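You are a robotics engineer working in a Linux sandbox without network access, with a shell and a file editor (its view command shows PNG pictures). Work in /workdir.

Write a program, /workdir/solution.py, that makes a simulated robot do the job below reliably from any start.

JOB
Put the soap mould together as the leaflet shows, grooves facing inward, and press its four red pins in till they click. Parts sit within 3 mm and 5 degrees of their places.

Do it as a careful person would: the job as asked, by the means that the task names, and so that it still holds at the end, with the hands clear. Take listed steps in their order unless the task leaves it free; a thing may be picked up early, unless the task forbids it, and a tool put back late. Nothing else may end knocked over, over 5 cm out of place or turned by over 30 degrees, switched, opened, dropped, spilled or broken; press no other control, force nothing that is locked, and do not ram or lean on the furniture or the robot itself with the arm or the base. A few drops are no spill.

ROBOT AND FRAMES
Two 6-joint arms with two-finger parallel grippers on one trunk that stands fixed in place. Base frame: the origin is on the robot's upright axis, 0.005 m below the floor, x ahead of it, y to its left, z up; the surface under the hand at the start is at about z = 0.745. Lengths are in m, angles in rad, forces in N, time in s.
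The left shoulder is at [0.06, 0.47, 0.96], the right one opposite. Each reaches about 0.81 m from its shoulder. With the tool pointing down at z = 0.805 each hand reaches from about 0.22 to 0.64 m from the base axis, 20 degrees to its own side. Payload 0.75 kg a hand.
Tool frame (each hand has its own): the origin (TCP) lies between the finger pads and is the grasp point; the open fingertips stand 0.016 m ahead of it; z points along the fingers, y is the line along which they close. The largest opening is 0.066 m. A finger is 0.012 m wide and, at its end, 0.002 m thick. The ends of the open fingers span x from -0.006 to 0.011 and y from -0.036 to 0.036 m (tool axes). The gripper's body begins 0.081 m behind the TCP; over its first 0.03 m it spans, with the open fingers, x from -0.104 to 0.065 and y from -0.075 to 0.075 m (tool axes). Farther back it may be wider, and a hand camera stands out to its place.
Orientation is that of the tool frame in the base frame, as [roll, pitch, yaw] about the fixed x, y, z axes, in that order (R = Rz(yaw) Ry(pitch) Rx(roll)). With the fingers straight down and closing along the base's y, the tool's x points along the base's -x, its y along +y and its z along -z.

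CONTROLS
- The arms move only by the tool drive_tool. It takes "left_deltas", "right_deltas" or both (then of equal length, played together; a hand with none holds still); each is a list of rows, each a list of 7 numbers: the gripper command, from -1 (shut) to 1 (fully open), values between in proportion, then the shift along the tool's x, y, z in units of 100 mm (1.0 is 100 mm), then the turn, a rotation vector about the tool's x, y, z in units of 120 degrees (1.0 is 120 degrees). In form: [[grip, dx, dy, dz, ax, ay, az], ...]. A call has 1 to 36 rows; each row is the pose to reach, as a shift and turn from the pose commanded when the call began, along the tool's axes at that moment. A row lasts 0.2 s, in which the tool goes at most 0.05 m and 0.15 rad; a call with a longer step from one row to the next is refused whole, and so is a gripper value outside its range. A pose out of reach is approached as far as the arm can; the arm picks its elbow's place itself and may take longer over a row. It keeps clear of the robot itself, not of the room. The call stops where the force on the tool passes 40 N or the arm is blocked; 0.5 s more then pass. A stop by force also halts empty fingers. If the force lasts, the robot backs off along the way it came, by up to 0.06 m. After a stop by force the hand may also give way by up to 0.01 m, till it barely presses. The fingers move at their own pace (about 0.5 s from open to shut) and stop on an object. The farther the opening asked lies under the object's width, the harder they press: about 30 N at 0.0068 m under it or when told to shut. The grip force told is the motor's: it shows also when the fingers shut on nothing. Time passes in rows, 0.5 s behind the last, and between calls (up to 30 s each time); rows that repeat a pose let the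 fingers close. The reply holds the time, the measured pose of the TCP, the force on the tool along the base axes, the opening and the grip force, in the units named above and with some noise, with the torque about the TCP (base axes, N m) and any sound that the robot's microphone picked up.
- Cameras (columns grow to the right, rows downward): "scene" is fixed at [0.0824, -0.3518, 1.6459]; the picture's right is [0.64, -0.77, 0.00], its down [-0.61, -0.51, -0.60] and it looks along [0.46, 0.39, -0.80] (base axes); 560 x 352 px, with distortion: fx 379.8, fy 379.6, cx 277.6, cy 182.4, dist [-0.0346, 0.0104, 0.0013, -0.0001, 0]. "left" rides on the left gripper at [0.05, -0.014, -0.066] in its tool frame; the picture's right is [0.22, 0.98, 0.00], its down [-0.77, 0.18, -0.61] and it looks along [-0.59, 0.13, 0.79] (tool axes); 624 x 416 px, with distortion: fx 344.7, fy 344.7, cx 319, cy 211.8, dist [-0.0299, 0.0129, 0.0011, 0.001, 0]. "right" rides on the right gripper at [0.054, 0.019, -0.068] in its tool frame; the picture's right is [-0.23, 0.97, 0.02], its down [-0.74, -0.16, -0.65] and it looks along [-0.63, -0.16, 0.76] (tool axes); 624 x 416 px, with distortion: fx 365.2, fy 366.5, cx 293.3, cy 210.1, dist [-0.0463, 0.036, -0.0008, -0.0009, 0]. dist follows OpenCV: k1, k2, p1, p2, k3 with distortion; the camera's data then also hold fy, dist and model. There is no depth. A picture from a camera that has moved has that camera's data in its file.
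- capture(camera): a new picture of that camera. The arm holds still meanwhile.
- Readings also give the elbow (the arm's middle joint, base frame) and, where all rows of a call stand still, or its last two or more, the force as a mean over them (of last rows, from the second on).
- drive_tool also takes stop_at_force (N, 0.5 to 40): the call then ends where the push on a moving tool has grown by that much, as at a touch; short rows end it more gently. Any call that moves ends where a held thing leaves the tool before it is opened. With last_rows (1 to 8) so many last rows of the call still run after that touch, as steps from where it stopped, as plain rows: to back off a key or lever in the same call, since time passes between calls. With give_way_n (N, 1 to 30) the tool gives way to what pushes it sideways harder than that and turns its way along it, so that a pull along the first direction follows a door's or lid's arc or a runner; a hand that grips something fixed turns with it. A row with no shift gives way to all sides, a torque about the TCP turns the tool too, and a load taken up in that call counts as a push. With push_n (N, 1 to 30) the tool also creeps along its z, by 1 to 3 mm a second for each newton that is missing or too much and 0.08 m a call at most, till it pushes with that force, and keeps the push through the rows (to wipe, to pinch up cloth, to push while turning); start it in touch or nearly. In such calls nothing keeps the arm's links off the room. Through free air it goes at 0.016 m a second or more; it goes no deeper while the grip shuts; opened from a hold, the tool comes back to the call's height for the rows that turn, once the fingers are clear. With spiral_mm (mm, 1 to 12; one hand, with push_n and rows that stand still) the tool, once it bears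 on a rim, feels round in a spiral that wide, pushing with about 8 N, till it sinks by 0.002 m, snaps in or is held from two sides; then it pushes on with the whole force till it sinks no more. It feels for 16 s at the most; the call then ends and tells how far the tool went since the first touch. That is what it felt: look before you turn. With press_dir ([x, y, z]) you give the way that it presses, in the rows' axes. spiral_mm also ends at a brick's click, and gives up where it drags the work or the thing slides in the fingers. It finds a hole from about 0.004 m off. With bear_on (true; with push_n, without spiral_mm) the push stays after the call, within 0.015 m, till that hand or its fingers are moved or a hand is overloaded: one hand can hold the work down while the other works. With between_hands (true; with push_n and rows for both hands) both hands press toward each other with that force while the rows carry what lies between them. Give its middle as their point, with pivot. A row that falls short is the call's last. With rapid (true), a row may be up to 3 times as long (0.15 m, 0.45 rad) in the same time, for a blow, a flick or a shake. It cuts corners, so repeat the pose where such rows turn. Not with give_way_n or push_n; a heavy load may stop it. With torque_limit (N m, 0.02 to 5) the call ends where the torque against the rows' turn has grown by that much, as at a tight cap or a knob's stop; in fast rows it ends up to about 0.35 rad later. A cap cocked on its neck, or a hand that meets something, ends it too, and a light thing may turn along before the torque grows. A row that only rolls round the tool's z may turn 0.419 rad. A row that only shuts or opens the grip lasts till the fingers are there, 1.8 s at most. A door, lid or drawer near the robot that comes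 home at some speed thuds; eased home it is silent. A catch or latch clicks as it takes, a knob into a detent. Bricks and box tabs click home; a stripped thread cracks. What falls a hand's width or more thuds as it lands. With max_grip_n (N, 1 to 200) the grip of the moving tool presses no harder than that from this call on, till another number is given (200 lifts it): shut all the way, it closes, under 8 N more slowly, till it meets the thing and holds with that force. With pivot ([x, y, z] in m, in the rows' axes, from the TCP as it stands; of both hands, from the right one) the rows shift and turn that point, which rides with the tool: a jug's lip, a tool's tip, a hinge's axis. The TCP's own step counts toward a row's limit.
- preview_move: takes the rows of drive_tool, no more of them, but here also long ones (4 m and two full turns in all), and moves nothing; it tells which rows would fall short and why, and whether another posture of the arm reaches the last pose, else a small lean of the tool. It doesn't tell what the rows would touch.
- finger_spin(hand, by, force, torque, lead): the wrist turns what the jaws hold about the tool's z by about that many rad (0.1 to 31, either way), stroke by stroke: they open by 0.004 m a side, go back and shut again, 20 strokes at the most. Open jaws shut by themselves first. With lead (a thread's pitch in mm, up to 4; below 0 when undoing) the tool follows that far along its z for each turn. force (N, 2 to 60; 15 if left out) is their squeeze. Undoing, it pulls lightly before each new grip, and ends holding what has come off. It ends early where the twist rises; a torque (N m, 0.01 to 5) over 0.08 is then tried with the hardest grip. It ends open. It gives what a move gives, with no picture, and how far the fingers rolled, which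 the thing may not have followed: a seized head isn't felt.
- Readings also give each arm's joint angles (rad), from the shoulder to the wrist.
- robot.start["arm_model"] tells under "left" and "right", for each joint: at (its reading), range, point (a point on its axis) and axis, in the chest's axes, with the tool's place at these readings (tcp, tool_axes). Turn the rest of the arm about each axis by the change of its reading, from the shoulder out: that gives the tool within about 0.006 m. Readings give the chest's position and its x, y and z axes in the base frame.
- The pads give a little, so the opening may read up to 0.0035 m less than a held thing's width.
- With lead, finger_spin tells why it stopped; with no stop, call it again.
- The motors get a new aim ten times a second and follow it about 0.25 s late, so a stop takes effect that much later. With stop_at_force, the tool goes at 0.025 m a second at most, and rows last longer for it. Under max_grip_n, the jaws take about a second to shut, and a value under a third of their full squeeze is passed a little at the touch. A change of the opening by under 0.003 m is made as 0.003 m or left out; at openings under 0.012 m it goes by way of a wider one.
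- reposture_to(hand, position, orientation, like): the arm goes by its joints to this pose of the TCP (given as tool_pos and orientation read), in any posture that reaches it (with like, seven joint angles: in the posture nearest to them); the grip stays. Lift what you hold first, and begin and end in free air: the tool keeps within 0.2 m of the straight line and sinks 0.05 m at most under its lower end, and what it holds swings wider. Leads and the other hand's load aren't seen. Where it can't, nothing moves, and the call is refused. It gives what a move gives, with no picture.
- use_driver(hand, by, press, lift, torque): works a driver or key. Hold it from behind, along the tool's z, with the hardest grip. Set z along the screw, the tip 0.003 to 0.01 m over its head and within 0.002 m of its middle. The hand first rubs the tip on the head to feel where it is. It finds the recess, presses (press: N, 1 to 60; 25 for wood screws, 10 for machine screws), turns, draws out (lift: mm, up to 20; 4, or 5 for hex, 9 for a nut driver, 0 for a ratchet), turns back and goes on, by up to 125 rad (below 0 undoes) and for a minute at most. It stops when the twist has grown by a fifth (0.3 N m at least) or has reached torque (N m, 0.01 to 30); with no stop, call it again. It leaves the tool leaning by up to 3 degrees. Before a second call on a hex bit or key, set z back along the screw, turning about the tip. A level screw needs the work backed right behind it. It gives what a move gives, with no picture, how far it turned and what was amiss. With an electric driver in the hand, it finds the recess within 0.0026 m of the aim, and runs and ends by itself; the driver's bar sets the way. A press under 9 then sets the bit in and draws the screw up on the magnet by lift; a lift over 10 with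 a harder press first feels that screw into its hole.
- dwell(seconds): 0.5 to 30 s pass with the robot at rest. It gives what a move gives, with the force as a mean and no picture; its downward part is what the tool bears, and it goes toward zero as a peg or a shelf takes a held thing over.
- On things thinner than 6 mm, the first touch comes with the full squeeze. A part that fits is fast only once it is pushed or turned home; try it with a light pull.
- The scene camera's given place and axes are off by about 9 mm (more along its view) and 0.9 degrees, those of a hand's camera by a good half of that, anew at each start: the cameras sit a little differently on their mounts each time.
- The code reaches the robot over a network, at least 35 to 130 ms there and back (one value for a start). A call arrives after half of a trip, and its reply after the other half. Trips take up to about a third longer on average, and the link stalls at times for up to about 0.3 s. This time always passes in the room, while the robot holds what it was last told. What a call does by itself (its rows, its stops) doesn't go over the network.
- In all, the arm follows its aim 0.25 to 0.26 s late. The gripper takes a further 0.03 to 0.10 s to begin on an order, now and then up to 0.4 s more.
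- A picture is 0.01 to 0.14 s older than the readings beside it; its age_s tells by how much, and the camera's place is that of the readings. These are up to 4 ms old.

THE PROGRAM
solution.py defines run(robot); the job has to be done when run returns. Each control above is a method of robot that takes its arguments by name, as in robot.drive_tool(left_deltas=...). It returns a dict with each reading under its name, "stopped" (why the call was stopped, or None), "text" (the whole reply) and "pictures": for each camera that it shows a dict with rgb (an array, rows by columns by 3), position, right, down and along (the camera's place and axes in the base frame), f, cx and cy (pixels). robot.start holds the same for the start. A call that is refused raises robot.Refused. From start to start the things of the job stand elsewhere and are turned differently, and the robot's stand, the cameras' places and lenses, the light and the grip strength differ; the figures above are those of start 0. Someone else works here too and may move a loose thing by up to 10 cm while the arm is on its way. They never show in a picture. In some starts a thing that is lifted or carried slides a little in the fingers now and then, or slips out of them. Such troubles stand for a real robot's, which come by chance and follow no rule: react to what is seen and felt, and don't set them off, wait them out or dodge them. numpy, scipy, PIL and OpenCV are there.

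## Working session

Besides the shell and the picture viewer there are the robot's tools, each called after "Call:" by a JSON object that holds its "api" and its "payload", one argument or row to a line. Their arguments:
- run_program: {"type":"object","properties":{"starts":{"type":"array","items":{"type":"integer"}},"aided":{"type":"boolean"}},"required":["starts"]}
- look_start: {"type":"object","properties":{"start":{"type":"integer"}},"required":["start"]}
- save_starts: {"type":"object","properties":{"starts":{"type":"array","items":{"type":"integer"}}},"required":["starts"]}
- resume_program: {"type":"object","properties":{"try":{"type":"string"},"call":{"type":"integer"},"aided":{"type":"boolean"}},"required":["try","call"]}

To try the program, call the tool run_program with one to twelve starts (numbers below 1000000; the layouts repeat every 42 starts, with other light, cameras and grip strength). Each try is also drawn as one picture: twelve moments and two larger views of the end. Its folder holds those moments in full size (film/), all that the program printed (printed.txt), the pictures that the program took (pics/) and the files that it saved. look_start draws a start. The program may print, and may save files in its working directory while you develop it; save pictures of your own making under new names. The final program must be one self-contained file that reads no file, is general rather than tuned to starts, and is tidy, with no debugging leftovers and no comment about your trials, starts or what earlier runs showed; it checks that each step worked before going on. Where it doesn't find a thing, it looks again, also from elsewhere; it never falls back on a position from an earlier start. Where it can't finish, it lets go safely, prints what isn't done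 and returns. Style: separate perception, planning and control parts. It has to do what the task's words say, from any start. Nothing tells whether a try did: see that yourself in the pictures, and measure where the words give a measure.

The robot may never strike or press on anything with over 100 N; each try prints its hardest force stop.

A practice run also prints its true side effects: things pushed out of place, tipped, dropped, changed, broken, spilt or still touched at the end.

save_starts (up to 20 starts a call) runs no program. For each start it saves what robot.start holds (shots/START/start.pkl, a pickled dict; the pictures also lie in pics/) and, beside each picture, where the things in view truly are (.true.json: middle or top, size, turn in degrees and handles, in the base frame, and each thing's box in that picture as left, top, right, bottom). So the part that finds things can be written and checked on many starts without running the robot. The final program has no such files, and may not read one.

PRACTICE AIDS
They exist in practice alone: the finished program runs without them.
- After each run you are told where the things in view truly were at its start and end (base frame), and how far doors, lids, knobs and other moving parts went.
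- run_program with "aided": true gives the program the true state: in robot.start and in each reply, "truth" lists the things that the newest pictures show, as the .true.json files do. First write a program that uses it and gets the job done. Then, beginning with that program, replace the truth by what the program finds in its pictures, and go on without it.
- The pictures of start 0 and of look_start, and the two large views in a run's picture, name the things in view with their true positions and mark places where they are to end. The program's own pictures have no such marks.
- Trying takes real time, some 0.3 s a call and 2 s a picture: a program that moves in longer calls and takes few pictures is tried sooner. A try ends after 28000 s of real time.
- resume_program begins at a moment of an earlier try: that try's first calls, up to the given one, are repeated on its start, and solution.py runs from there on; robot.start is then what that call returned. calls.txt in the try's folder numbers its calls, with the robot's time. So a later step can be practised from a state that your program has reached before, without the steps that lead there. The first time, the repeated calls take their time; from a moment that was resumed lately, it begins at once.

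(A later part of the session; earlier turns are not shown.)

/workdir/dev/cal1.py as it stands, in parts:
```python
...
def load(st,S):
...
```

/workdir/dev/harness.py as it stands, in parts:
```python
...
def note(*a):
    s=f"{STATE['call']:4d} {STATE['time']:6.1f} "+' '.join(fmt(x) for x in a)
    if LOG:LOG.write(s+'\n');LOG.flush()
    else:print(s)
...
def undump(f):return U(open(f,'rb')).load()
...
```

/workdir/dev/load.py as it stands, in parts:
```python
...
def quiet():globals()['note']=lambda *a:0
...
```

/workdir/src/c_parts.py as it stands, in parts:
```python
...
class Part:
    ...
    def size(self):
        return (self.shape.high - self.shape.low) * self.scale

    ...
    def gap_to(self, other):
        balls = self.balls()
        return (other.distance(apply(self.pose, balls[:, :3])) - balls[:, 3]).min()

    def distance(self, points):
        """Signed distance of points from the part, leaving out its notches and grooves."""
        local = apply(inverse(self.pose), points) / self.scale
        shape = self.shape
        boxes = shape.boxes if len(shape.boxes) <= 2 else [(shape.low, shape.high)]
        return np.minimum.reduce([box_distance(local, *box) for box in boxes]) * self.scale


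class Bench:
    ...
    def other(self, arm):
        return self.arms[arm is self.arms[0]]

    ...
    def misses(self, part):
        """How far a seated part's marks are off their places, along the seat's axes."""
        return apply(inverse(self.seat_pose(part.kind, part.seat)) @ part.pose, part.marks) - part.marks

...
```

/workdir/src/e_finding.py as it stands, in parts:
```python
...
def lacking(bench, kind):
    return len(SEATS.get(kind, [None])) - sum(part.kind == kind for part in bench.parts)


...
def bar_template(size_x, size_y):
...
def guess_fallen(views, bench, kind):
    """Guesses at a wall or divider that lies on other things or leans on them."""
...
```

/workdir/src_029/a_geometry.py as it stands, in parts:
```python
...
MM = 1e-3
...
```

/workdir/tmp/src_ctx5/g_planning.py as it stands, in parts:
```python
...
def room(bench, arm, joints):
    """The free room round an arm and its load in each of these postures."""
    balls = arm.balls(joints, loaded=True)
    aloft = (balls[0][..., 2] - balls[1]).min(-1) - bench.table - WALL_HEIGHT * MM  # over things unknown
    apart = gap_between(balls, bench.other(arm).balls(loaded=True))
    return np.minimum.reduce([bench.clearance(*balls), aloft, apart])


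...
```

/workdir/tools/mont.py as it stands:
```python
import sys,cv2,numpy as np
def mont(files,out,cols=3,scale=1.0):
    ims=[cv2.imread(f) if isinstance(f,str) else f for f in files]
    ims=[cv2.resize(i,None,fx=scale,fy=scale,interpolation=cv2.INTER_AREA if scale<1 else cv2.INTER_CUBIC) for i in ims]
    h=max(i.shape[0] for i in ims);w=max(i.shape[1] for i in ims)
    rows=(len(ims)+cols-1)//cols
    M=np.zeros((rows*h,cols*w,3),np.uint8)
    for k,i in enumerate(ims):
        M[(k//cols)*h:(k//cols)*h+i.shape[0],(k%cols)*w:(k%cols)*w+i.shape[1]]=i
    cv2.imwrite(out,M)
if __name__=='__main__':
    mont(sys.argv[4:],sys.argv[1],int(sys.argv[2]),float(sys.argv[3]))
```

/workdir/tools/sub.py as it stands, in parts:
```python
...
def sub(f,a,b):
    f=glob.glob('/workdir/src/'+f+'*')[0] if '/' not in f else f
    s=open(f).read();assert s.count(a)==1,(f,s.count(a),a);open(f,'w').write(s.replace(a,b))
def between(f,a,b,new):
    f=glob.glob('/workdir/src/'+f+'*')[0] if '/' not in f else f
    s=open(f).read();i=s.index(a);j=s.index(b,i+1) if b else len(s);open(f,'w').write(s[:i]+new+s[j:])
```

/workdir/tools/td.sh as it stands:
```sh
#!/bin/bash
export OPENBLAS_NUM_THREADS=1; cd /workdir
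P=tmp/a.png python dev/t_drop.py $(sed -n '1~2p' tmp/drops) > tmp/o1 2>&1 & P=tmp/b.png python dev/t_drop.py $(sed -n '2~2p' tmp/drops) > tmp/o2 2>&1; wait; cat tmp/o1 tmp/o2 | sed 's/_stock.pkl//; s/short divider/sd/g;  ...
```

View /workdir/tmp/a.png

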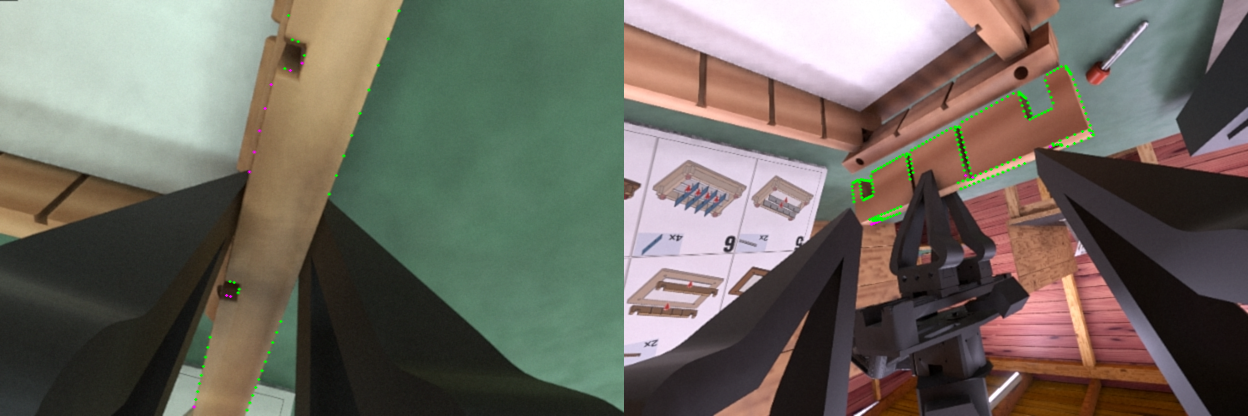

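```bash
cd /workdir && export OPENBLAS_NUM_THREADS=1; cat dev/load.py; cat dev/t_drop.py; cat tmp/drops; cat dev/harness.py
```

```text
import sys,pickle,glob,time,os;sys.path[:0]=['/workdir/dev','/workdir/tools']
from mont import mont
for _f in sorted(glob.glob('/workdir/src/[a-z]_*.py')):exec(compile(open(_f).read(),_f,'exec'))
np.set_printoptions(linewidth=200,suppress=True,precision=2)
import harness
from harness import note,draw,checkpoint,keep,undump,dump,records
harness.G=globals()
NAMES={'long mould wall':'long wall','short mould wall':'short wall','long divider':'long divider','short divider':'short divider','locking pin':'pin','pin block':'block','divider holder':'holder','mould base':'base','soap mould leaflet':'leaflet'}
SHAPES["guard"]=Shape().add_solid((1000,200,260),"white")
def truth_of(d,upto=1e9):
    T={}
    for c,n,kw,r in records(d):
        if c>upto:break
        for t in r.get('truth') or []:
            if not any(k[0]==t['name'] and length(np.subtract(k[1],t['centre']))<.004 for k in T):T[(t['name'],tuple(t['centre']))]=t
    return list(T.values())
def true_parts(d,base):
    T=truth_of(d);b=[t for t in T if t['name']=='mould base'][0]
    f=lambda t:shift(*t['centre'][:2],t['foot_top_z'][0])@turn('z',t['yaw']*DEG)
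    M=base.pose@inverse(f(b));out=[]
    for t in T:
        p=Part(NAMES[t['name']],M@f(t),base.scale);p.t=t;p.c=apply(M,t['centre']);out.append(p)
    return out
def surveys():
    for f in sorted(glob.glob('/workdir/runs/0*_*/ck_*survey.pkl')):
        j=undump(f)
        if len(j.cal)>10:yield os.path.dirname(f),j
class Friction:pass
Part.checked=False
def plan_pic(j,views,area=None,step=0.001,parts=None):
    b=j.bench;area=WORKSPACE if area is None else area
    top=TopView(b.table+0.015,step,area);im=np.uint8(top.blend(views,lambda v:v.rgb.astype(np.float32)))[:,:,::-1].copy()
    for p in parts or b.parts:
        for box in (p.shape.boxes if p.kind=='pin' else [(p.shape.low,p.shape.high)]):
            c=apply(p.pose,grid(*zip(*box))*p.scale)[:,:2]
            cv2.polylines(im,[cv2.convexHull(np.int32((c-area[0])/step))],True,(255,0,255))
    return np.ascontiguousarray(im.swapaxes(0,1)[::-1,::-1])
Bench.setbacks=0;Bench.dice=np.random.default_rng(0)
def quiet():globals()['note']=lambda *a:0
Bench.fence=np.array([0.2,-0.98,0]),0.62
Arm.failures=0
Bench.homes={}
Part.pushes=0
Arm.tint=0
Part.askew=False
# t_drop.py stockpickles : find_stock against the truth
exec(open('/workdir/dev/load.py').read())
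if not os.environ.get('V'):quiet()
def now_truth(d,call):
    T=[];R=[(c,n,r) for c,n,kw,r in records(d) if c<=call]
    caps=[(c,r) for c,n,r in R if n=='capture'][-12:]
    for c,r in caps:
        for t in r.get('truth') or []:
            if not any(k['name']==t['name'] and length(np.subtract(k['centre'],t['centre']))<.003 for k in T):T.append(t)
    return T
ims=[]
for f in sys.argv[1:]:
    views,B=undump(f);d=os.path.dirname(f);T=now_truth(d,int(f.split('k_')[1][:4]))
    if B.outline is None:B.outline=np.empty((0,2))
    B.outline=B.outline.reshape(-1,2)
    for a in B.arms:a.tint=find_tint([v for v in views if v.arm is a],B.base)
    B.outline=find_outline(views,B);t0=time.time();find_stock(views,B);dt=time.time()-t0
    b=[t for t in T if t['name']=='mould base'][0];dz=B.base.pose[:3,3]-np.r_[b['centre'][:2],b['foot_top_z'][0]]
    print(f[5:],len(B.parts),'%.0fs'%dt,end=': ');used=[];odd=[]
    for t in T:
        k=NAMES.get(t['name'])
        if k not in SEATS:continue
        c=np.array(t['centre'])+dz;ps=[p for p in B.parts if p.kind==k]
        p=min(ps,key=lambda p:length(p.middle-c)) if ps else None;e=length(p.middle-c)/MM if p else 999
        if e<8:used.append(p)
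        tilt=t.get('tilt',0);foot=(t['foot_top_z'][0]-b['foot_top_z'][0])/MM
        pt=np.arccos(np.clip(p.pose[2,2],-1,1))/DEG if p else 0
        if k!='pin' and (e>6 or 1.5<tilt<88 or abs(pt-tilt)>3 or tilt>80 and 'div' in k) or e>12:
            print('[%s tilt %.0f z %.0f..%.0f -> err %.0f tilt %.0f q %.2f]'%(k,tilt,foot,(t['foot_top_z'][1]-b['foot_top_z'][0])/MM,e,pt,p.quality if p else 0),end=' ');odd.append(Part(k,shift(*c),1))
    print('Q',sorted(int(p.quality*100) for p in B.loose if p.kind in SEATS and p.kind!='pin')[:5],'FALSE',[(p.kind,round(float(p.quality),2)) for p in B.parts if p.kind in SEATS and p.kind!='pin' and p not in used],flush=True)
    if os.environ.get('P'):
        for p in odd:
            v=closest_views(views,p,1)[0];ims.append(draw(v,[q for q in B.loose if q.kind in SEATS],B.parts,1))
    dump((views,B),'tmp/found_'+f[5:].replace('/','_'))
if ims:mont(ims,os.environ['P'],4,0.6)
runs/032_start42/k_0189_stock.pkl
runs/032_start42/k_0265_stock.pkl
runs/032_start43/k_0164_stock.pkl
runs/032_start43/k_0235_stock.pkl
runs/032_start46/k_0163_stock.pkl
runs/032_start46/k_0235_stock.pkl
runs/032_start50/k_0179_stock.pkl
runs/032_start50/k_0259_stock.pkl
runs/032_start51/k_0165_stock.pkl
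runs/032_start51/k_0238_stock.pkl
runs/032_start53/k_0164_stock.pkl
runs/032_start53/k_0241_stock.pkl
runs/033_start101/k_1082_stock.pkl
runs/030_start7/k_0196_stock.pkl
import numpy as np,cv2,pickle,os,sys,time,json,glob,traceback,io
G=None;LOG=None;STATE={'call':0,'time':0,'truth':None}
def fmt(x):
    if isinstance(x,(float,np.floating)):return f'{x:.3f}'
    if isinstance(x,np.ndarray):return '['+' '.join(f'{v:.1f}' for v in x.ravel())+']'
    return str(x)
def note(*a):
    s=f"{STATE['call']:4d} {STATE['time']:6.1f} "+' '.join(fmt(x) for x in a)
    if LOG:LOG.write(s+'\n');LOG.flush()
    else:print(s)
def draw(view,parts,scene=None,zoom=1,mask=False):
    im=cv2.resize(view.rgb[:,:,::-1],None,fx=zoom,fy=zoom,interpolation=cv2.INTER_CUBIC).copy()
    for t in G['trace_all']([view],parts,scene or parts,3):
        w=t.match(1.)[1]
        for p,a,b in zip(t.origin,w,t.weight):
            if b>0:cv2.circle(im,(int((p[0]+.5)*zoom*16-8),int((p[1]+.5)*zoom*16-8)),14,(0,255,0) if a>.3*b else(255,0,255),-1,16,4)
    if mask:cv2.drawContours(im,[c*zoom for c in cv2.findContours(view.hidden,cv2.RETR_LIST,1)[0]],-1,(0,255,255))
    return im
class P(pickle.Pickler):
    def persistent_id(s,o):
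        if isinstance(o,Recorder):return 'robot'
        if isinstance(o,type) and o.__module__==G['__name__'] and G.get(o.__name__) is o:return o.__name__
class U(pickle.Unpickler):
    def persistent_load(s,n):return STATE.get('robot') if n=='robot' else G[n]
def dump(o,f):
    with open(f,'wb') as h:P(h).dump(o)
def undump(f):return U(open(f,'rb')).load()
def checkpoint(job,name):
    if LOG:note('CHECKPOINT',name);dump(job,f"ck_{STATE['call']:04d}_{name.replace(' ','_')}.pkl")
def keep(name,*o):
    if LOG:dump(o,f"k_{STATE['call']:04d}_{name.replace(' ','_')}.pkl")
class Recorder:
    def __init__(s,robot):s.robot=robot;s.start=robot.start;s.Refused=robot.Refused;s.f=open('rec.pkl','wb');s.put('start',{},robot.start)
    def put(s,n,kw,r):
        r=dict(r);r['pictures']={c:{k:v for k,v in p.items() if k!='rgb'} for c,p in r.get('pictures',{}).items()}
        pickle.dump((STATE['call'],n,kw,r),s.f);s.f.flush()
    def __getattr__(s,n):
        def call(**kw):
            try:r=getattr(s.robot,n)(**kw)
            except Exception as e:note('REFUSED',e);raise
            STATE['call']+=1;STATE['time']=r.get('time',STATE['time']);STATE['truth']=r.get('truth');s.put(n,kw,r)
            if n!='capture':
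                ex=[l for l in r['text'].split('\n') if not l.startswith(('time','left_','right_','chest')) and 'joints allow' not in l and 'so far' not in l]
                if ex or r['stopped']:note('TEXT',r['stopped'],ex)
            return r
        return call
STOP=99
def main(robot,g,run,resume=None,action=None,stop=99):
    global G,LOG,STOP
    STOP=int(stop)
    G=g;LOG=open('notes.txt','w');t=time.process_time();t0=time.time()
    if resume:STATE['call']=int(os.path.basename(resume).split('_')[1])
    R=STATE['robot']=Recorder(robot)
    try:
        if resume:
            note('RESUME',resume);job=undump(resume)
            if action:exec(compile(open(action).read(),action,'exec'),G);G['act'](job)
            else:job.work()
        elif action:exec(compile(open(action).read(),action,'exec'),G);G['act'](G['Job'](R))
        else:run(R)
    except Exception:note('CRASH',traceback.format_exc());print(traceback.format_exc()[-600:])
    finally:note('END cpu',time.process_time()-t,'real',time.time()-t0)
def records(d):
    f=open(d+'/rec.pkl','rb');out=[]
    try:
        while 1:out.append(pickle.load(f))
    except EOFError:return out
def gdesc(part,g):
    P=g.poses;tip=P[:3,3]+.016*P[:3,2]
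    if part.kind=='pin':return f"h{tip[2]*1e3:.0f} a{np.degrees(np.arccos(-P[2,2])):.0f}{'u' if P[2,0]>0 else 'd'}"
    return f"x{tip[0]*1e3:.0f} z{tip[2]*1e3:.0f} t{np.degrees(np.arctan2(-P[0,2],-P[2,2])):.0f}{'u' if P[2,0]>0 else 'd'}"+(' flat' if abs(P[2,1])>.5 else '')
def rdesc(s):return f"{s.cost:.1f} {s.part.kind} {s.action} {s.arm.side[0].upper()} "+(str(s.target) if s.action=='fit' else fmt(s.target[:3,3]*1e3) if s.action=='put down' else gdesc(s.part,s.target))+(' at '+fmt(s.part.middle[:2]*1e3) if s.action=='pick' else '')
```

```bash
cd /workdir && export OPENBLAS_NUM_THREADS=1; cat > tmp/t.py <<'E'
exec(open('/workdir/dev/load.py').read())
quiet()
views,B=undump('runs/034_start94/k_0327_stock.pkl')
B.parts=[p for p in B.parts if p not in B.loose]
g=guess_fallen(views,B,'short wall')
g.sort(key=lambda x:-x[0])
for q,p in g[:8]:
    out=[]
    for i in (0,1):
        p.seat=i;out.append((B.misses(p)/MM).round(1).ravel())
    p.seat=None
    print('%.2f'%q,out[1],[round(p.gap_to(o)/MM,1) for o in B.mould])
E
python tmp/t.py
```

```text
0.75 [ 141.5 -116.9  -16.4 -256.  -208.2  -15.8  -57.2 -162.4  -16.1] [np.float64(82.4), np.float64(127.1), np.float64(101.7)]
0.75 [ 141.5 -116.9  -16.4 -256.  -208.2  -15.8  -57.2 -162.4  -16.1] [np.float64(82.4), np.float64(127.1), np.float64(101.7)]
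0.67 [ -46.8 -208.2  -15.8  -67.7 -116.9  -16.2  -57.2 -162.4  -16. ] [np.float64(82.4), np.float64(127.1), np.float64(101.7)]
0.67 [ -46.8 -208.2  -15.8  -67.7 -116.9  -16.2  -57.2 -162.4  -16. ] [np.float64(82.4), np.float64(127.1), np.float64(101.7)]
0.66 [ -1.  -17.8  21.9  -1.  -17.   22.1  -1.1   8.3  13.3] [np.float64(20.3), np.float64(-15.1), np.float64(-13.7)]
0.66 [ -1.  -17.8  21.9  -1.  -17.   22.1  -1.1   8.3  13.3] [np.float64(20.3), np.float64(-15.1), np.float64(-13.7)]
0.57 [ 208.3  -17.    22.2 -210.2  -17.7   22.1   -1.1    8.3   13.5] [np.float64(20.5), np.float64(-15.1), np.float64(-13.7)]
0.57 [ 208.3  -17.    22.2 -210.2  -17.7   22.1   -1.1    8.3   13.5] [np.float64(20.5), np.float64(-15.1), np.float64(-13.7)]
```

```bash
cd /workdir && cat src/h_*.py
```

```text
# ==================================================================================================
# Planning: grasps, and the route of a part from the table to its seat
# ==================================================================================================

HOVER = 0.06  # how far over a grasp or a seat the straight moves begin
STAND_OFF = 0.006  # how far from a part a push begins
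HAND_OVER_COST, PUT_DOWN_COST = 4.0, 4.5
LEANS = np.array([0, 4, 7, 10, 13]) * DEG  # a long wall let go at such a lean settles upright
SHAFT_HOLDS = 32, 22  # where a pin may be taken by its shaft, in mm from its point
FINGER_LEVELS = np.array([16, 12, 8, 4, 0, -5, -10, -16, -23, -32, -42, -52]) * MM


@dataclass
class Grasps:
    """Ways to hold a part: the TCP's poses in the part's frame, the widths gripped, and costs."""
    poses: np.ndarray
    widths: np.ndarray
    costs: np.ndarray

    def __getitem__(self, index):
        return Grasps(self.poses[index], self.widths[index], self.costs[index])


def bar_grasps(part):
    """Grasps over any long edge or face of a wall or divider, tilted along its length."""
    size_x, size_y, size_z = part.size
    places = span(size_x / 2 - (0.032 if "wall" in part.kind else 0.014), 0.014)
    tilts = -41, -35, -27, -15, 0, 15, 27, 35, 41
    across = grid(places, tilts, (0, 180), [0], (0.021, 0.014), [size_y], [size_z])
    below = grid(span(0.04, 0.04), (-50, -25, 0, 25, 50), (0, 180), [180], [0.015], [size_y], [size_z])
    flat = grid(span(1, 0.5) * places[0], (-20, 0, 20), (0, 180), (-90, 90), [min(size_y, 0.011)],
                [size_z], [size_y])
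    place, tilt, flip, roll, depth, width, height = np.vstack([across, below, flat]).T
    poses = (shift(place, 0, size_z / 2) @ turn("x", roll * DEG) @ shift(z=height / 2 - depth)
             @ turn("y", np.pi + tilt * DEG) @ turn("z", flip * DEG) @ shift(z=-FINGERTIP))
    lever = 0.055 if "wall" in part.kind else 0.06
    return Grasps(poses, width, (place / lever) ** 2 + (tilt / 50) ** 2 + 0.7 * (depth < 0.02))


def pin_grasps(part):
    """Grasps on the head, which serve to set the pin, and on the shaft, which serve to pass it on."""
    heights = np.array([PIN_LENGTH - HEAD_LENGTH / 2, *SHAFT_HOLDS]) * MM * part.scale
    height, tilt, flip, roll = grid(heights, (0, 25, 40, 48, 54, 60, 72, 85, 100, 115, 130), (0, 180),
                                    (0, 90, 180, 270)).T
    head = height == heights[0]
    poses = (shift(z=height) @ turn("z", roll * DEG) @ turn("y", np.pi + tilt * DEG) @ turn("z", flip * DEG)
             @ shift(z=np.where(head, 0.005, 0.0035) - FINGERTIP))
    return Grasps(poses, 2 * np.where(head, HEAD_RADIUS, PIN_RADIUS) * MM * part.scale, 1.0 * ~head)


def grasps_of(part):
    return pin_grasps(part) if part.kind == "pin" else bar_grasps(part)


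def grasp_of(arm):
    """The grasp by which an arm holds its load."""
    return Grasps(inverse(arm.hold)[None], np.array([arm.opening + 0.002]), np.zeros(1))


def shortage(value, enough, least):
    """A cost that grows to 1 as a value falls from enough to the least that will do."""
    return np.where(value < least, np.inf, (np.maximum(enough - value, 0) / (enough - least)) ** 2)


def reach_costs(arm, tools, margin):
    """Costs of the postures for these tool poses and for hovering over them."""
    costs = [shortage(joint_margin(arm.solve(shift(z=z) @ tools)), 0.35, margin) for z in (0, HOVER + 0.03)]
    return 1.5 * np.maximum(*costs)


def stretch_costs(arm, tools):
    """Costs of fine work at these tool poses: the straighter the arm, the less sure its moves."""
    return 28 * shortage(arm.solve(shift(z=0.03) @ tools)[..., 2], 1.1, 0.33)


def body_costs(bench, arm, tools, least, ignore=()):
    """Costs of coming near the things with the hand's body, or near where the robot guards its own."""
    joints, hand, body = arm.solve(tools), arm.hand_balls(0.02), slice(2 * len(FINGER_BALLS), None)
    centres, radii = arm.balls(joints)
    to_things = bench.clearance(centres[:, body], radii[body], ignore)
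    to_platform = box_distance(apply(arm.reported(joints), hand[:, :3]), *PLATFORM) - hand[:, 3]
    return shortage(np.minimum(to_things, to_platform.min(1) + 0.006), 0.022, least)


def lowest_tip(tools, openings):
    """The height of the lowest corner of the fingertips."""
    _, half_width, _, thickness = FINGER[0]
    up = tools[..., 2, :]
    return (up[..., 3] + FINGERTIP * up[..., 2] - half_width * np.abs(up[..., 0])
            - (openings / 2 + thickness) * np.abs(up[..., 1]))


def finger_room(bench, tools, openings, ignore, levels=FINGER_LEVELS):
    """How far the fingers stay from the things near them as they come straight down to these poses."""
    points = finger_points(0, levels).reshape(-1, 3)
    outward = np.outer(np.repeat([0.5, -0.5], len(points) // 2), [0, 1, 0])
    points = apply(tools, points + openings[:, None, None] * outward)
    points = np.concatenate([points + [0, 0, z] for z in (0, 0.008, 0.02, 0.035)], 1)
    return bench.clearance(points, 0, ignore, table=False)


def pick_variants(part):
    """The poses, from where a part rests, into which the closing fingers may turn it; and their costs."""
    if part.kind == "pin":
        swivels, leans = np.vstack([grid([0], sorted(span(42, 7), key=abs)),
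                                    grid((-20, 20, -35, 35), (0, -12, 12))]).T * DEG
        pivot = inverse(part.pose) @ shift(*apply(part.pose, [0, 0, np.mean(SHAFT_HOLDS) * MM]))
        rolls = turn("z", np.arctan2(part.pose[2, 1], part.pose[2, 0]) + leans)
        return pivot @ turn("z", swivels) @ inverse(pivot) @ rolls, 4 * np.abs(leans) + 15 * np.abs(swivels)
    leans = np.array([0, -8, 8, -15, 15, -22, 22] if "wall" in part.kind else [0, -4, 4, -8, 8]) * DEG
    pivot = shift(z=part.size[2] / 2) @ shift(*0.008 * part.pose[2, :3])
    return pivot @ turn("x", leans) @ inverse(pivot), 2 * (leans != 0) + (leans / (8 * DEG)) ** 2


def pick_openings(bench, part, tools, widths):
    """For each grasp, the opening that best clears the part and its neighbours, and a cost."""
    margins, costs = np.array([0.007, 0.005, 0.0035, 0.0025]), []
    if part.kind == "pin":  # only its shaft swivels surely
        skew = np.abs(tools[:, :3, 1] @ part.pose[:3, 2])
        barred, widths = (skew > 0.1) & (widths > 0.01), widths + 0.026 * skew
    else:
        barred, widths = False, widths + 0.012 * np.abs(tools[:, 2, 1])
    for margin in margins:
        tips = finger_room(bench, tools, widths + 2 * margin, [part], FINGER_LEVELS[:1])
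        flanks = finger_room(bench, tools, widths + 2 * margin, [part])
        costs.append(3 * shortage(margin, 0.007, 0.002) + 4 * shortage(tips, 0.006, 0)
                     + 6 * shortage(flanks, 0.004, -0.003 if part.kind == "pin" else -0.009))
    return widths + 2 * margins[np.argmin(costs, 0)], np.where(barred, np.inf, np.min(costs, 0))


def pick_costs(bench, arm, part, grasps):
    """Costs (variants x grasps) of picking a part up; a variant is tried only where it may be better."""
    variants, extras = pick_variants(part)
    table = np.full((len(variants), len(grasps.poses)), np.inf)
    for k, (variant, extra) in enumerate(zip(variants, extras)):
        tools = part.pose @ variant @ grasps.poses
        costs = extra + reach_costs(arm, tools, 0.1) + shortage(-np.abs(tools[:, 2, 1]), -0.1, -0.75)
        costs += 3 * shortage(lowest_tip(tools, grasps.widths + 0.008) - bench.table, 0.001, -0.0045)
        if (left := costs < table.min(0)).any():
            costs[left] += body_costs(bench, arm, tools[left], 0.005)
        if (left := costs < table.min(0)).any():
            table[k, left] = costs[left] + pick_openings(bench, part, tools[left], grasps.widths[left])[1]
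    return table


def seat_variants(part):
    """The poses, from its seat, in which a part may be let go; and their costs."""
    if part.kind == "long wall":
        edge = shift(y=part.size[1] / 2)
        off_liner = shift(y=-(0.1 + LINER[2] * np.tan(LEANS)) * MM)
        return off_liner @ edge @ turn("x", -LEANS) @ inverse(edge), (LEANS > 0) + (LEANS / (8 * DEG)) ** 2
    steps = {"short wall": 1, "pin": 24}.get(part.kind, 2)
    return turn("z", np.arange(steps) * 2 * np.pi / steps), np.zeros(steps)


def place_costs(bench, arm, part, index, grasps, margin=0.1):
    """Costs (variants x grasps) of setting a part into a seat."""
    variants, extra = seat_variants(part)
    gone = [part] + [stray for stray in bench.strays if stray.kind == part.kind]
    proud = shift(z=0.006 * (part.kind == "pin"))
    tools = ((proud @ bench.seat_pose(part.kind, index) @ variants)[:, None] @ grasps.poses).reshape(-1, 4, 4)
    costs = np.where(tools[:, 2, 2] < -0.35, np.repeat(extra, len(grasps.poses)) + 1 + tools[:, 2, 2], np.inf)
    if (left := np.isfinite(costs)).any():
        costs[left] += reach_costs(arm, tools[left], margin) + stretch_costs(arm, tools[left])
    if (left := np.isfinite(costs)).any():
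        costs[left] += body_costs(bench, arm, tools[left], 0.06 * margin, gone)
    if (left := np.isfinite(costs)).any():
        openings = np.tile(grasps.widths, len(variants))[left] + 0.012
        costs[left] += shortage(finger_room(bench, tools[left], openings, gone), 0.008, 0.035 * margin)
    return costs.reshape(len(variants), -1)


def plan_press(bench, pin):
    """The arm, and its pose, with the edge of its shut fingertips on a pin's head."""
    azimuth, tilt, flip = grid(np.arange(0, 360, 15), np.arange(8, 62, 4), (0, 180)).T * DEG
    tools = (shift(*pin.top) @ turn("z", azimuth) @ turn("y", np.pi - tilt)
             @ shift(-FINGER[0, 1], 0, -FINGERTIP) @ turn("z", flip))
    home = shift(z=-bench.misses(pin)[0, 2]) @ tools
    costs = np.array([reach_costs(arm, tools, 0.08) + body_costs(bench, arm, home, 0.004, [pin])
                      + 2 * tilt ** 2 + bench.whim(len(tools)) for arm in bench.arms])
    if not np.isfinite(costs.min()):
        raise Setback("no hand reaches the pin's head")
    hand, k = np.unravel_index(costs.argmin(), costs.shape)
    return bench.arms[hand], tools[k]


def touching_poses(bench, part, spot, way, opening):
    """Poses in which a finger touches a part at a spot, or with its flank near it; openings and costs."""
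    azimuth, tilt, roll = grid(np.arange(0, 360, 15), np.arange(5, 56, 7), np.arange(0, 360, 20)).T * DEG
    tools = turn("z", azimuth) @ turn("y", np.pi - tilt) @ turn("z", roll)
    corners = apply(tools, finger_points(opening, FINGER_LEVELS[:1])[0])
    tools[:, :3, 3] = spot - corners[range(len(tools)), (corners @ way).argmax(1)]
    tools = tools[np.max([joint_margin(arm.solve(tools)) for arm in bench.arms], 0) > 0]
    edges = finger_points(opening, np.arange(FINGERTIP, -0.04, -0.003)).reshape(-1, 3)
    skin = apply(tools, np.r_[edges, edges * [0.3, 1, 1]]) - spot
    ahead, thickness = skin @ way, np.abs(way @ part.pose[:3, :3]) @ part.size
    aside = skin - ahead[..., None] * way
    facing = (part.distance(spot + 0.004 * way + aside) < 0.001) & (ahead < thickness + 2 * STAND_OFF)
    depths = facing * (ahead + 0.06 * length(aside))
    wedging = (depths / (length(aside) + 0.001)).max(1)
    costs = 6 * shortage(-wedging, 0, -0.7) + depths.max(1) / 0.004 + 2 * (1 + tools[:, 2, 2])
    return shift(*np.outer(-way, (facing * ahead).max(1))) @ tools, np.full(len(tools), opening), costs


def plan_push(bench, part, spots, step):
    """The arm, its pose and its opening to push a part by a step at the first spot that suits; or None."""
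    options = [touching_poses(bench, part, spot, unit(step), opening) for spot in spots for opening in (0, 0.045)]
    tools, openings, costs = map(np.concatenate, zip(*options))
    costs += np.repeat(np.arange(len(options)) // 2, [len(option[0]) for option in options]) ** 2 / 20
    lowest = lowest_tip(tools, openings) - bench.base.pose[2, 3] - BOARD[2] * MM
    costs += 0.8 * (openings > 0) + shortage(lowest, 0.005, -0.008) + np.abs(lowest) / 0.015  # lest it tip over
    for way in (step, -STAND_OFF * unit(step)):
        costs += shortage(finger_room(bench, shift(*way) @ tools, openings, [part]), 0.006, 0.002)
    costs = np.array([costs + reach_costs(arm, tools, 0.06) + 0.2 * stretch_costs(arm, tools)
                      + body_costs(bench, arm, tools, 0.006) + bench.whim(len(tools)) for arm in bench.arms])
    if not np.isfinite(costs).any():
        return None
    hand, k = np.unravel_index(costs.argmin(), costs.shape)
    note(" push plan", costs.min(), hand, openings[k], part.pose[:3, :3].T @ tools[k, :3, 2], part.pose[:3, :3].T @ tools[k, :3, 1], apply(inverse(part.pose) @ tools[k], [0, openings[k] / 2, FINGERTIP]) / MM)  #DBG
    return bench.arms[hand], tools[k], openings[k]


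def helpful_pushes(bench, wall):
    """Pushes that may make a short wall drop home: how much each does, the part, its spots, way and length."""
    mates = [part for part in bench.mould if part.kind == "long wall"]
    proper, actual = bench.crossings(wall.kind, wall.seat, (LAP, "long wall"))
    along, across, sunk = apply(inverse(wall.pose), actual).T / wall.scale / MM
    sides, lodged = np.sign(along), sunk < 3
    overhangs, misses = CORNER_Y - np.abs(along), bench.misses(wall) / MM
    splays = ((actual - proper) * unit(proper - proper.mean(0))).sum(1) / MM
    note(" STUCK", "overhang", overhangs, "across", across, "sunk", sunk, "splay", splays)  #DBG
    for k, (mate, side) in enumerate(zip(mates, sides)):
        if lodged.any():
            room = overhangs[k] + splays[k] + LINER_PLAY + NOTCH_PLAY
            end = [[side * wall.shape.high[0] / MM, 0, 18 + sunk[k] * 0.8]]
            yield min(side * (sides * overhangs)[lodged].mean(), room), wall, end, [-side, 0, 0], room
        if lodged[k]:
            room, end = splays[k] + LINER_PLAY, np.sign(apply(inverse(mate.pose), actual[k])[0])
            spots = grid(end * np.array([85, 55, 20, -20, 127]), [-WALL_THICKNESS / 2], (12, 34))
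            yield min(-overhangs[k], room), mate, spots, [0, 1, 0], room
        on_liner = 2 < LAP - sunk[k] < 7
        if not lodged.any() and LAP - sunk[k] > 2:
            yield -0.5 * on_liner, wall, [[side * 62, 0, WALL_HEIGHT]], [0, 0, -1], 3
        for way in (-1, 1) if lodged[k] else (-1,) if on_liner else ():
            need = way * across[k] if lodged[k] else misses[int(side > 0), 1] + 0.5
            spots = grid(side * np.array([56, 100]), [-way * WALL_THICKNESS / 2], [12 if lodged[k] else 24])
            yield need - 0.5 * lodged.any(), wall, spots, [0, way, 0], max(need, 0.5)


def plan_coax(bench, wall):
    """The arm, its pose and opening, the part and the step of the push that is likeliest to help."""
    pushes = list(helpful_pushes(bench, wall))
    merits = [push[0] + 0.4 * wall.pushes * bench.dice.random() for push in pushes]
    for k in np.argsort(merits)[::-1]:
        _, part, spots, way, distance = pushes[k]
        step = apply(turn("z", yaw_of(part.pose)), way) * (distance + min(0.8 + 0.3 * wall.pushes, 2)) * MM
< truncated lines 257-266 >
...es[:, 2] == 0)]
    attitudes = turn("z", angles[:, 0]) @ turn("y", angles[:, 1]) @ turn("x", angles[:, 2])
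    places = shift(*grid([0.38], (-0.07, 0.07), [bench.table + 0.17]).T)
    return (places[:, None] @ attitudes @ shift(z=-part.size[2] / 2)).reshape(-1, 4, 4)


def meeting_costs(bench, arm, grasps, poses):
    """Costs (grasps x poses) of holding a part at meeting poses, and of drawing back from them."""
    tools = poses @ grasps.poses[:, None]
    costs = np.where(tools[..., 2, 2] < 0.15, 1 + tools[..., 2, 2], np.inf)
    for back in (0, HOVER):
        left = np.isfinite(costs)
        costs[left] += shortage(joint_margin(arm.solve(tools[left] @ shift(z=-back))), 0.5, 0.2)
    hand, left = arm.hand_balls(0.04), np.isfinite(costs)
    lowest = (apply(tools[left], hand[:, :3])[..., 2] - hand[:, 3]).min(1)
    costs[left] += shortage(lowest - bench.table, 0.12, 0.06)
    return costs


def hand_over_costs(bench, part, giver, given, taken):
    """Costs (given x taken grasps) of passing a part to the other hand."""
    def hands(arm, grasps, back):
        balls = np.array([arm.hand_balls(width + 0.014) for width in grasps.widths])
        return apply(grasps.poses @ shift(z=-back), balls[..., :3]), balls[0, :, 3]

    poses, taker = meeting_poses(bench, part), bench.other(giver)
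    coming = [hands(taker, taken, back) for back in np.linspace(0, HOVER, 4)]
    waiting, radii = hands(giver, given, 0)
    gaps = np.min([[gap_between((centres, radii), balls) for centres in waiting] for balls in coming], 0)
    taking = meeting_costs(bench, taker, taken, poses)
    best = np.array([(giving + taking).min(1) for giving in meeting_costs(bench, giver, given, poses)])
    return HAND_OVER_COST + 2 * shortage(gaps, 0.03, 0.008) + 0.3 * best


def plan_meeting(bench, giver, grasp):
    """The pose at which the giver is to hold its load out for the other hand to take it by a grasp."""
    taker, poses = bench.other(giver), meeting_poses(bench, giver.load)
    held = grasp_of(giver)
    costs = meeting_costs(bench, giver, held, poses)[0] + meeting_costs(bench, taker, grasp[None], poses)[0]
    giving, taking = giver.solve(poses @ held.poses), taker.solve(poses @ grasp.poses)
    costs += 0.15 * (travel(giver.joints, giving) + travel(taker.joints, taking)) + 0.5 * (1 - poses[:, 2, 2])
    for k in np.argsort(costs)[:np.isfinite(costs).sum()]:
        balls = giver.balls(giving[k]), taker.balls(taking[k], grasp.widths + 0.014)
        free = min(bench.clearance(*giver.balls(giving[k], loaded=True)), bench.clearance(*balls[1]))
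        if gap_between(*balls) > 0.004 and free > ELBOW_ROOM:
            return poses[k]
    raise Setback("the hands find no place to meet")


def resting_places(bench, part):
    """Poses in which a part may be put down on a free part of the table, and their costs."""
    x, y, yaw = grid(np.arange(0.26, 0.68, 0.05), np.arange(-0.42, 0.6, 0.06), np.arange(0, 360, 30)).T
    poses, balls = shift(x, y, bench.table) @ turn("z", yaw * DEG), part.balls()
    if part.kind == "pin":
        poses = poses @ shift(z=PIN_RADIUS * MM) @ turn("y", PIN_SLOPE - np.pi / 2)
    gaps = bench.clearance(apply(poses, balls[:, :3]), balls[:, 3], table=False)
    insets = np.array([min(map(bench.inset, marks)) for marks in apply(poses, part.marks)])
    costs = 3 * shortage(gaps, 0.08, 0.025) + 3 * shortage(insets, 0.1, 0.04) + bench.whim(len(poses))
    best = np.argsort(costs)[:400]
    return poses[best], costs[best] + PUT_DOWN_COST


def table_costs(bench, arm, tools, widths):
    """Costs of holding a part by these tool poses while it rests on a free part of the table."""
    costs = 3 * shortage(lowest_tip(tools, widths + 0.008) - bench.table, 0.001, -0.003)
    costs += shortage(-tools[..., 2, 2], 0.7, 0.4)
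    left = np.isfinite(costs)
    costs[left] += reach_costs(arm, tools[left], 0.1)
    return costs


def plan_put_down(bench, arm, poses, costs):
    """The cost and the tool's pose for putting its load down at the best of some resting places."""
    part, rolls = arm.load, np.arange(0, 360, 15 if arm.load.kind == "pin" else 90) * DEG
    if part.kind == "pin":
        variants, extra = turn("z", rolls), 0
    else:
        heights = np.abs(turn("x", rolls)[:, 2, :3]) @ part.size / 2
        variants = shift(z=heights) @ turn("x", rolls) @ shift(z=-heights[0])
        extra = 30 * (rolls != 0) + 60 * ("divider" in part.kind)
    tools = poses[:, None] @ variants @ inverse(arm.hold)
    costs = costs[:, None] + extra + table_costs(bench, arm, tools, arm.opening)
    if (left := np.isfinite(costs)).any():
        costs[left] += body_costs(bench, arm, tools[left], 0.005)
    return costs.min(), tools.reshape(-1, 4, 4)[costs.argmin()]


def plan_lay_aside(bench, arm):
    """The tool's pose for putting down a load that is not wanted now."""
    cost, tool = plan_put_down(bench, arm, *resting_places(bench, arm.load))
    if not np.isfinite(cost):
        raise Setback(f"there is no room to put the {arm.load.kind} down")
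    return tool


@dataclass
class Step:
    """The next thing to do with a part, and the cost of its whole route to a seat."""
    cost: float
    target: object  # a grasp, a pose of the tool or the index of a seat
    action: str
    arm: Arm
    part: Part


class Router:
    """Plans by which hands, grasps and halts on the table the parts of one kind go to their seats."""

    def __init__(self, bench, kind):
        self.bench, self.sample = bench, Part(kind, np.eye(4), bench.base.scale)
        grasps = grasps_of(self.sample)
        self.grasps = {arm: grasps[arm.clears(self.sample, grasps.poses)] for arm in bench.arms}
        self.passes = {arm: hand_over_costs(bench, self.sample, arm, own, self.grasps[bench.other(arm)])
                       for arm, own in self.grasps.items()}

    def onward(self, index, places, handling):
        """The costs of going on to a seat: from each hand's grasps, and from each resting place."""
        bench, held, own = self.bench, {}, {}
        for arm, grasps in self.grasps.items():
            own[arm] = grasps.costs + 2 * bench.whim(len(grasps.costs))
            held[arm] = own[arm] + place_costs(bench, arm, self.sample, index, grasps).min(0)
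        for arm in bench.arms * 3:
            resting = places + np.min([(handling[each] + held[each]).min(1) for each in bench.arms], 0)
            passed = (self.passes[arm] + held[bench.other(arm)]).min(1)
            halted = np.inf if "divider" in self.sample.kind else (handling[arm] + resting[:, None]).min(0)
            held[arm] = np.minimum(held[arm], own[arm] + np.minimum(passed, halted))
        return held, resting

    def steps_in_hand(self, arm, index, held, poses, resting):
        bench, part, other = self.bench, arm.load, self.bench.other(arm)
        passed = hand_over_costs(bench, part, arm, grasp_of(arm), self.grasps[other])[0] + held[other]
        fitted = place_costs(bench, arm, part, index, grasp_of(arm), 0.03).min()
        return [Step(fitted + 2 * arm.failures ** 2, index, "fit", arm, part),
                Step(passed.min() + arm.failures ** 2, self.grasps[other][passed.argmin()], "hand over", arm, part),
                Step(*plan_put_down(bench, arm, poses, resting), "put down", arm, part)]

    def next_step(self, seats):
        """Shares the parts out among the open seats, and gives the step to begin with."""
        bench, kind, table = self.bench, self.sample.kind, []
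        poses, places = resting_places(bench, self.sample)
        handling = {arm: table_costs(bench, arm, poses[:, None] @ grasps.poses, grasps.widths)
                    for arm, grasps in self.grasps.items()}
        onward = [self.onward(index, places, handling) for index in seats]
        for arm in [arm for arm in bench.arms if arm.load]:
            table.append([self.steps_in_hand(arm, index, held, poses, resting)
                          for index, (held, resting) in zip(seats, onward)])
        for part in [part for part in bench.loose if part.kind == kind]:
            picks = {arm: pick_costs(bench, arm, part, grasps).min(0) for arm, grasps in self.grasps.items()}
            totals = [{arm: picks[arm] + held[arm] for arm in picks} for held, _ in onward]
            table.append([[Step(costs.min(), self.grasps[arm][costs.argmin()], "pick", arm, part)
                           for arm, costs in total.items()] for total in totals])
        table = [[min(steps, key=lambda step: step.cost) for steps in row] for row in table]
        costs = np.reshape([[min(step.cost, 999) for step in row] for row in table], (-1, len(seats)))
        note(" costs", costs)  #DBG
        ranked = [(table[j][k].action == "pick", table[j][k].part not in bench.strays, k * ("long" in kind), costs[j, k], j, k)
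                  for j, k in zip(*linear_sum_assignment(costs)) if costs[j, k] < 999]
        if not ranked or min(ranked)[0] and any(arm.load for arm in bench.arms):
            raise Setback(f"there is no way to put in a {kind}")
        *_, j, k = min(ranked)
        return table[j][k]


# ==================================================================================================
# Planning: making room, by drawing the base a little nearer or sliding the block off a pin
# ==================================================================================================

DRAW_COST, SLIDE_COST = 3.0, 3.0
LEEWAY = 0.038  # how far either may end from where it stood
FRICTION_RADIUS = 0.15  # the distance from the base's middle at which the table's friction acts


def far_side_cost(bench):
    wall = Part("long wall", np.eye(4), bench.base.scale)
    grasps = grasps_of(wall)
    usable = [(arm, grasps[arm.clears(wall, grasps.poses)]) for arm in bench.arms]
    return min((place_costs(bench, arm, wall, 0, own) + own.costs).min() for arm, own in usable)


def drawn(base, hook, distance):
    """The base's pose after a point on it has been drawn some way toward the robot."""
    lever = np.array([-hook[1], hook[0]]) / FRICTION_RADIUS
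    slide = np.linalg.solve(np.eye(2) + np.outer(lever, lever), [0, -distance])
    return base.pose @ shift(*slide) @ turn("z", lever @ slide / FRICTION_RADIUS)


def plan_hook(bench, arm, hook):
    """The tool's pose, and its cost, with the shut fingertips on the board just behind the liner."""
    azimuth, tilt, roll = grid(np.arange(-90, 91, 15), np.arange(15, 60, 5), np.arange(0, 360, 15)).T * DEG
    tools = turn("z", azimuth) @ turn("y", np.pi - tilt) @ turn("z", roll) @ shift(z=-FINGERTIP)
    tools = shift(*apply(bench.base.pose, hook + [0, 0.014, 0])) @ shift(z=-lowest_tip(tools, 0)) @ tools
    costs = reach_costs(arm, tools, 0.1) + body_costs(bench, arm, tools, 0.008)
    costs += 8 * (tools[:, :3, 2] @ bench.base.pose[:3, 1]) ** 2
    return tools[costs.argmin()], costs.min()


def plan_draw(bench):
    """The arm, its pose, the point on the liner's far edge and the distance to draw it; or None."""
    base, pose = bench.base, bench.base.pose
    best, least = None, far_side_cost(bench)
    gaps = np.array([part.gap_to(base) for part in bench.loose])
    note("far side", least)  #DBG
    for along in span(0.09, 0.03) if least > DRAW_COST else ():
        hook = np.array([along, LINER[1] / 2 * MM, BOARD[2] * MM]) * base.scale
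        tool, strain, arm = min(((*plan_hook(bench, arm, hook), arm) for arm in bench.arms), key=lambda plan: plan[1])
        for distance in np.arange(0.012, 0.06, 0.007):
            base.pose = drawn(base, hook, distance)
            stray = offset(base.pose, bench.homes["base"].pose)
            if length(stray[:2]) < LEEWAY and abs(stray[5]) < 20 * DEG:
                crowding = np.minimum(gaps, 0.012) - [part.gap_to(base) for part in bench.loose]
                cost = DRAW_COST + 0.2 * strain + far_side_cost(bench) + (crowding.max(initial=0) / 0.008) ** 2
                if cost < least:
                    best, least = (arm, tool, hook, distance), cost
            base.pose = pose
    note("draw", least, *((best[0].side, best[1][:3, 2], best[2] / MM, best[3] / MM) if best else ()))  #DBG
    return best


def easiest_pick(bench, part):
    grasps = grasps_of(part)
    return min(pick_costs(bench, arm, part, grasps[arm.clears(part, grasps.poses)]).min() for arm in bench.arms)


def block_slides(bench, block):
    """The motions along the table that the block has room for, those that leave the pins freest first."""
    home = bench.homes.setdefault("block", Part("block", block.pose, block.scale))
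    x, y, yaw = grid(span(0.04, 0.005), span(0.04, 0.005), span(0.16, 0.08)).T[:, None] * np.c_[0:1:4j]
    motions = shift(x, y) @ shift(*block.middle) @ turn("z", yaw) @ shift(*-block.middle)
    poses, costs = motions[-1] @ block.pose, 2 * np.hypot(x[-1], y[-1])
    insets = np.array([min(map(bench.inset, marks)) for marks in apply(np.r_[[block.pose], poses], block.marks)])
    free = (insets[1:] > min(insets[0], 0.03)) & (length(apply(motions[-1], block.middle) - home.middle) < LEEWAY)
    free &= np.abs(np.sin(yaw_of(poses) - yaw_of(home.pose))) < 0.3
    for part in bench.resting:
        if part is not block and part.gap_to(block) < 0.09:
            balls = part.balls()
            gaps = block.distance(apply(inverse(motions) @ part.pose, balls[:, :3])) - balls[:, 3]
            free &= gaps.min((0, 2)) > min(gaps[0].min(), 0.007) - 0.001
            if part.kind == "pin":
                costs += shortage(gaps[-1], 0.065, -0.02).sum(1)
    return motions[-1, free][np.argsort(costs[free])]


def plan_slide(bench):
    """If the block makes a pin hard to take: the arm, the block, a grasp and the motion to slide it by."""
    block = next((part for part in bench.loose if part.kind == "block"), None)
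    near = [part for part in bench.loose if block and part.kind == "pin" and part.gap_to(block) < 0.05]
    before = np.minimum([easiest_pick(bench, pin) for pin in near], 99)
    if not (before > SLIDE_COST - 2 * bench.setbacks).any():
        return None
    grasps, pose = grasps_of(block), block.pose
    picks = [pick_costs(bench, arm, block, grasps)[0] + grasps.costs for arm in bench.arms]
    for motion in block_slides(bench, block)[:40]:
        tools = motion @ pose @ grasps.poses
        costs = np.add(picks, [body_costs(bench, arm, tools, 0.008) for arm in bench.arms])
        costs += shortage(finger_room(bench, tools, grasps.widths + 0.008, [block]), 0.008, 0.002)
        if np.isfinite(costs.min()):
            block.pose = motion @ pose
            gain = sum(before - np.minimum([easiest_pick(bench, pin) for pin in near], 99))
            block.pose = pose
            note(" block slide", before, gain, (apply(motion, block.middle) - block.middle) / MM)  #DBG
            if gain > 1 / (1 + bench.setbacks):
                hand, k = np.unravel_index(costs.argmin(), costs.shape)
                return bench.arms[hand], block, grasps[k], motion
            if before.max() < 99:
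                break
    return None
```

```bash
cd /workdir && export OPENBLAS_NUM_THREADS=1; cat tools/sub.py; cat > tmp/e.py <<'E'
exec(open('tools/sub.py').read())
between('e_','def adopt(','def bar_template(','''def has_room(guess, other):
    """Whether a part can be where it is guessed to be, given a thing that is known."""
    if other.kind == "leaflet":  # its foot looks like a leaning bar
        return not guess.askew or other.distance(guess.middle) > 0.015
    crosswise = guess.askew and abs(guess.pose[:3, 0] @ other.pose[:3, 0]) < 0.5
    if other.kind == "holder" or other.seat is not None and crosswise and guess.quality > 0.6:
        return True  # slots and notches let them into each other
    return guess.gap_to(other) > -min(0.6 * guess.size.min(), 0.003 if guess.askew else 0.005)


def adopt(bench, guesses, least):
    """Takes on the best of some (quality, part) guesses, as far as they are lacking and have room."""
    note("guesses", guesses[0][1].kind if guesses else "", np.sort([q for q, _ in guesses])[::-1][:12] * 100)  #DBG
    for quality, part in sorted(guesses, key=lambda guess: -guess[0]):
        part.quality = quality
        if quality > least and lacking(bench, part.kind):
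            if all(has_room(part, other) for other in bench.resting):
                bench.parts.append(part)


''')
E
python tmp/e.py; ls runs/034_*/k_*stock.pkl | sed 's/runs.034_start//; s/_stock.pkl//; s/.k_/:/' | tr '\n' ' '
```

```text
import glob
def sub(f,a,b):
    f=glob.glob('/workdir/src/'+f+'*')[0] if '/' not in f else f
    s=open(f).read();assert s.count(a)==1,(f,s.count(a),a);open(f,'w').write(s.replace(a,b))
def between(f,a,b,new):
    f=glob.glob('/workdir/src/'+f+'*')[0] if '/' not in f else f
    s=open(f).read();i=s.index(a);j=s.index(b,i+1) if b else len(s);open(f,'w').write(s[:i]+new+s[j:])
100:0080 100:0260 100:0669 100:0933 101:0079 101:0162 101:0249 101:0560 101:0760 101:0914 102:0079 102:0203 102:0351 102:0729 102:0768 103:0080 103:0167 103:0197 103:0810 103:0840 127:0080 127:0187 127:0258 127:0405 127:0429 127:0455 127:0597 127:0621 127:0647 127:0671 127:0697 127:0721 127:0747 127:0771 127:0797 127:0821 131:0081 131:0180 131:0218 131:0455 131:0673 131:0699 131:0807 131:0833 131:0942 131:0968 131:0998 131:1024 131:1054 131:1080 131:1110 131:1136 131:1166 131:1192 86:0079 86:0260 86:0631 86:0657 86:0697 86:0723 86:0763 86:0806 86:0832 86:0924 86:0950 86:0980 86:1006 90:0079 90:0109 90:0325 90:0355 90:0505 90:0535 90:0567 90:0597 90:0629 90:0659 90:0693 90:0723 90:0755 92:0079 92:0262 92:0571 92:0601 92:0774 92:0887 92:0917 92:0947 92:0977 92:1007 92:1037 94:0080 94:0106 94:0186 94:0212 94:0301 94:0327 96:0082 96:0124 96:0152 96:0696 96:0726 96:0756 96:0786 96:0814 96:0844 96:0872 99:0080 99:0106 99:0374 99:0400 99:0548 99:0574 99:0608 99:0634 99:0666 99:0698 99:1046 99:1142 99:1168 99:1208 99:1234 99:1276 
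```

```bash
cd /workdir && export OPENBLAS_NUM_THREADS=1; cp tmp/drops tmp/drops_old; for a in 94:0301 94:0327 102:0729 92:0887 103:0810 86:0950 100:0933 101:0760 101:0914 99:1046; do echo runs/034_start${a%:*}/k_${a#*:}_stock.pkl; done > tmp/drops; time tools/td.sh
```

```text
94/k_0301 16 66s: [sw t37 z 34..77 e1 t37 q 0.73] [ld t0 z 9..46 e30 t0 q 0.56] [sd t0 z 9..46 e61 t23 q 0.35] [sd t0 z 9..46 e35 t23 q 0.35] [sd t0 z 9..46 e18 t23 q 0.35] [sd t0 z 9..46 e7 t18 q 0.46] Q [35, 35, 45, 55, 73] FALSE [('sd', 0.35), ('ld', 0.35)]
102/k_0729 18 30s: Q [47, 52, 54, 59, 59] FALSE []
103/k_0810 18 31s: [ld t90 z 22..63 e7 t92 q 0.48] Q [47, 60, 67, 67, 68] FALSE []
100/k_0933 18 31s: Q [51, 54, 56, 57, 62] FALSE []
101/k_0914 18 34s: Q [54, 70, 70] FALSE []
94/k_0327 17 87s: [sw t37 z 34..77 e2 t37 q 0.74] [ld t0 z 9..46 e30 t0 q 0.51] [sd t0 z 9..46 e27 t5 q 0.35] [sd t0 z 9..46 e2 t5 q 0.35] [sd t0 z 9..46 e6 t15 q 0.33] [sd t0 z 9..46 e7 t19 q 0.46] Q [33, 34, 36, 45, 51] FALSE [('ld', 0.36)]
92/k_0887 18 41s: [ld t14 z 21..100 e4 t77 q 0.37] Q [36, 51, 57, 59, 62] FALSE []
86/k_0950 18 43s: Q [48, 53, 53, 58, 62] FALSE []
101/k_0760 18 12s: Q [60, 60, 64, 64, 68] FALSE []
99/k_1046 18 17s: [ld t90 z 0..3 e1 t90 q 0.86] Q [56, 58, 61, 65, 69] FALSE []
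real	3m22.708s
user	6m30.974s
sys	0m2.540s
```

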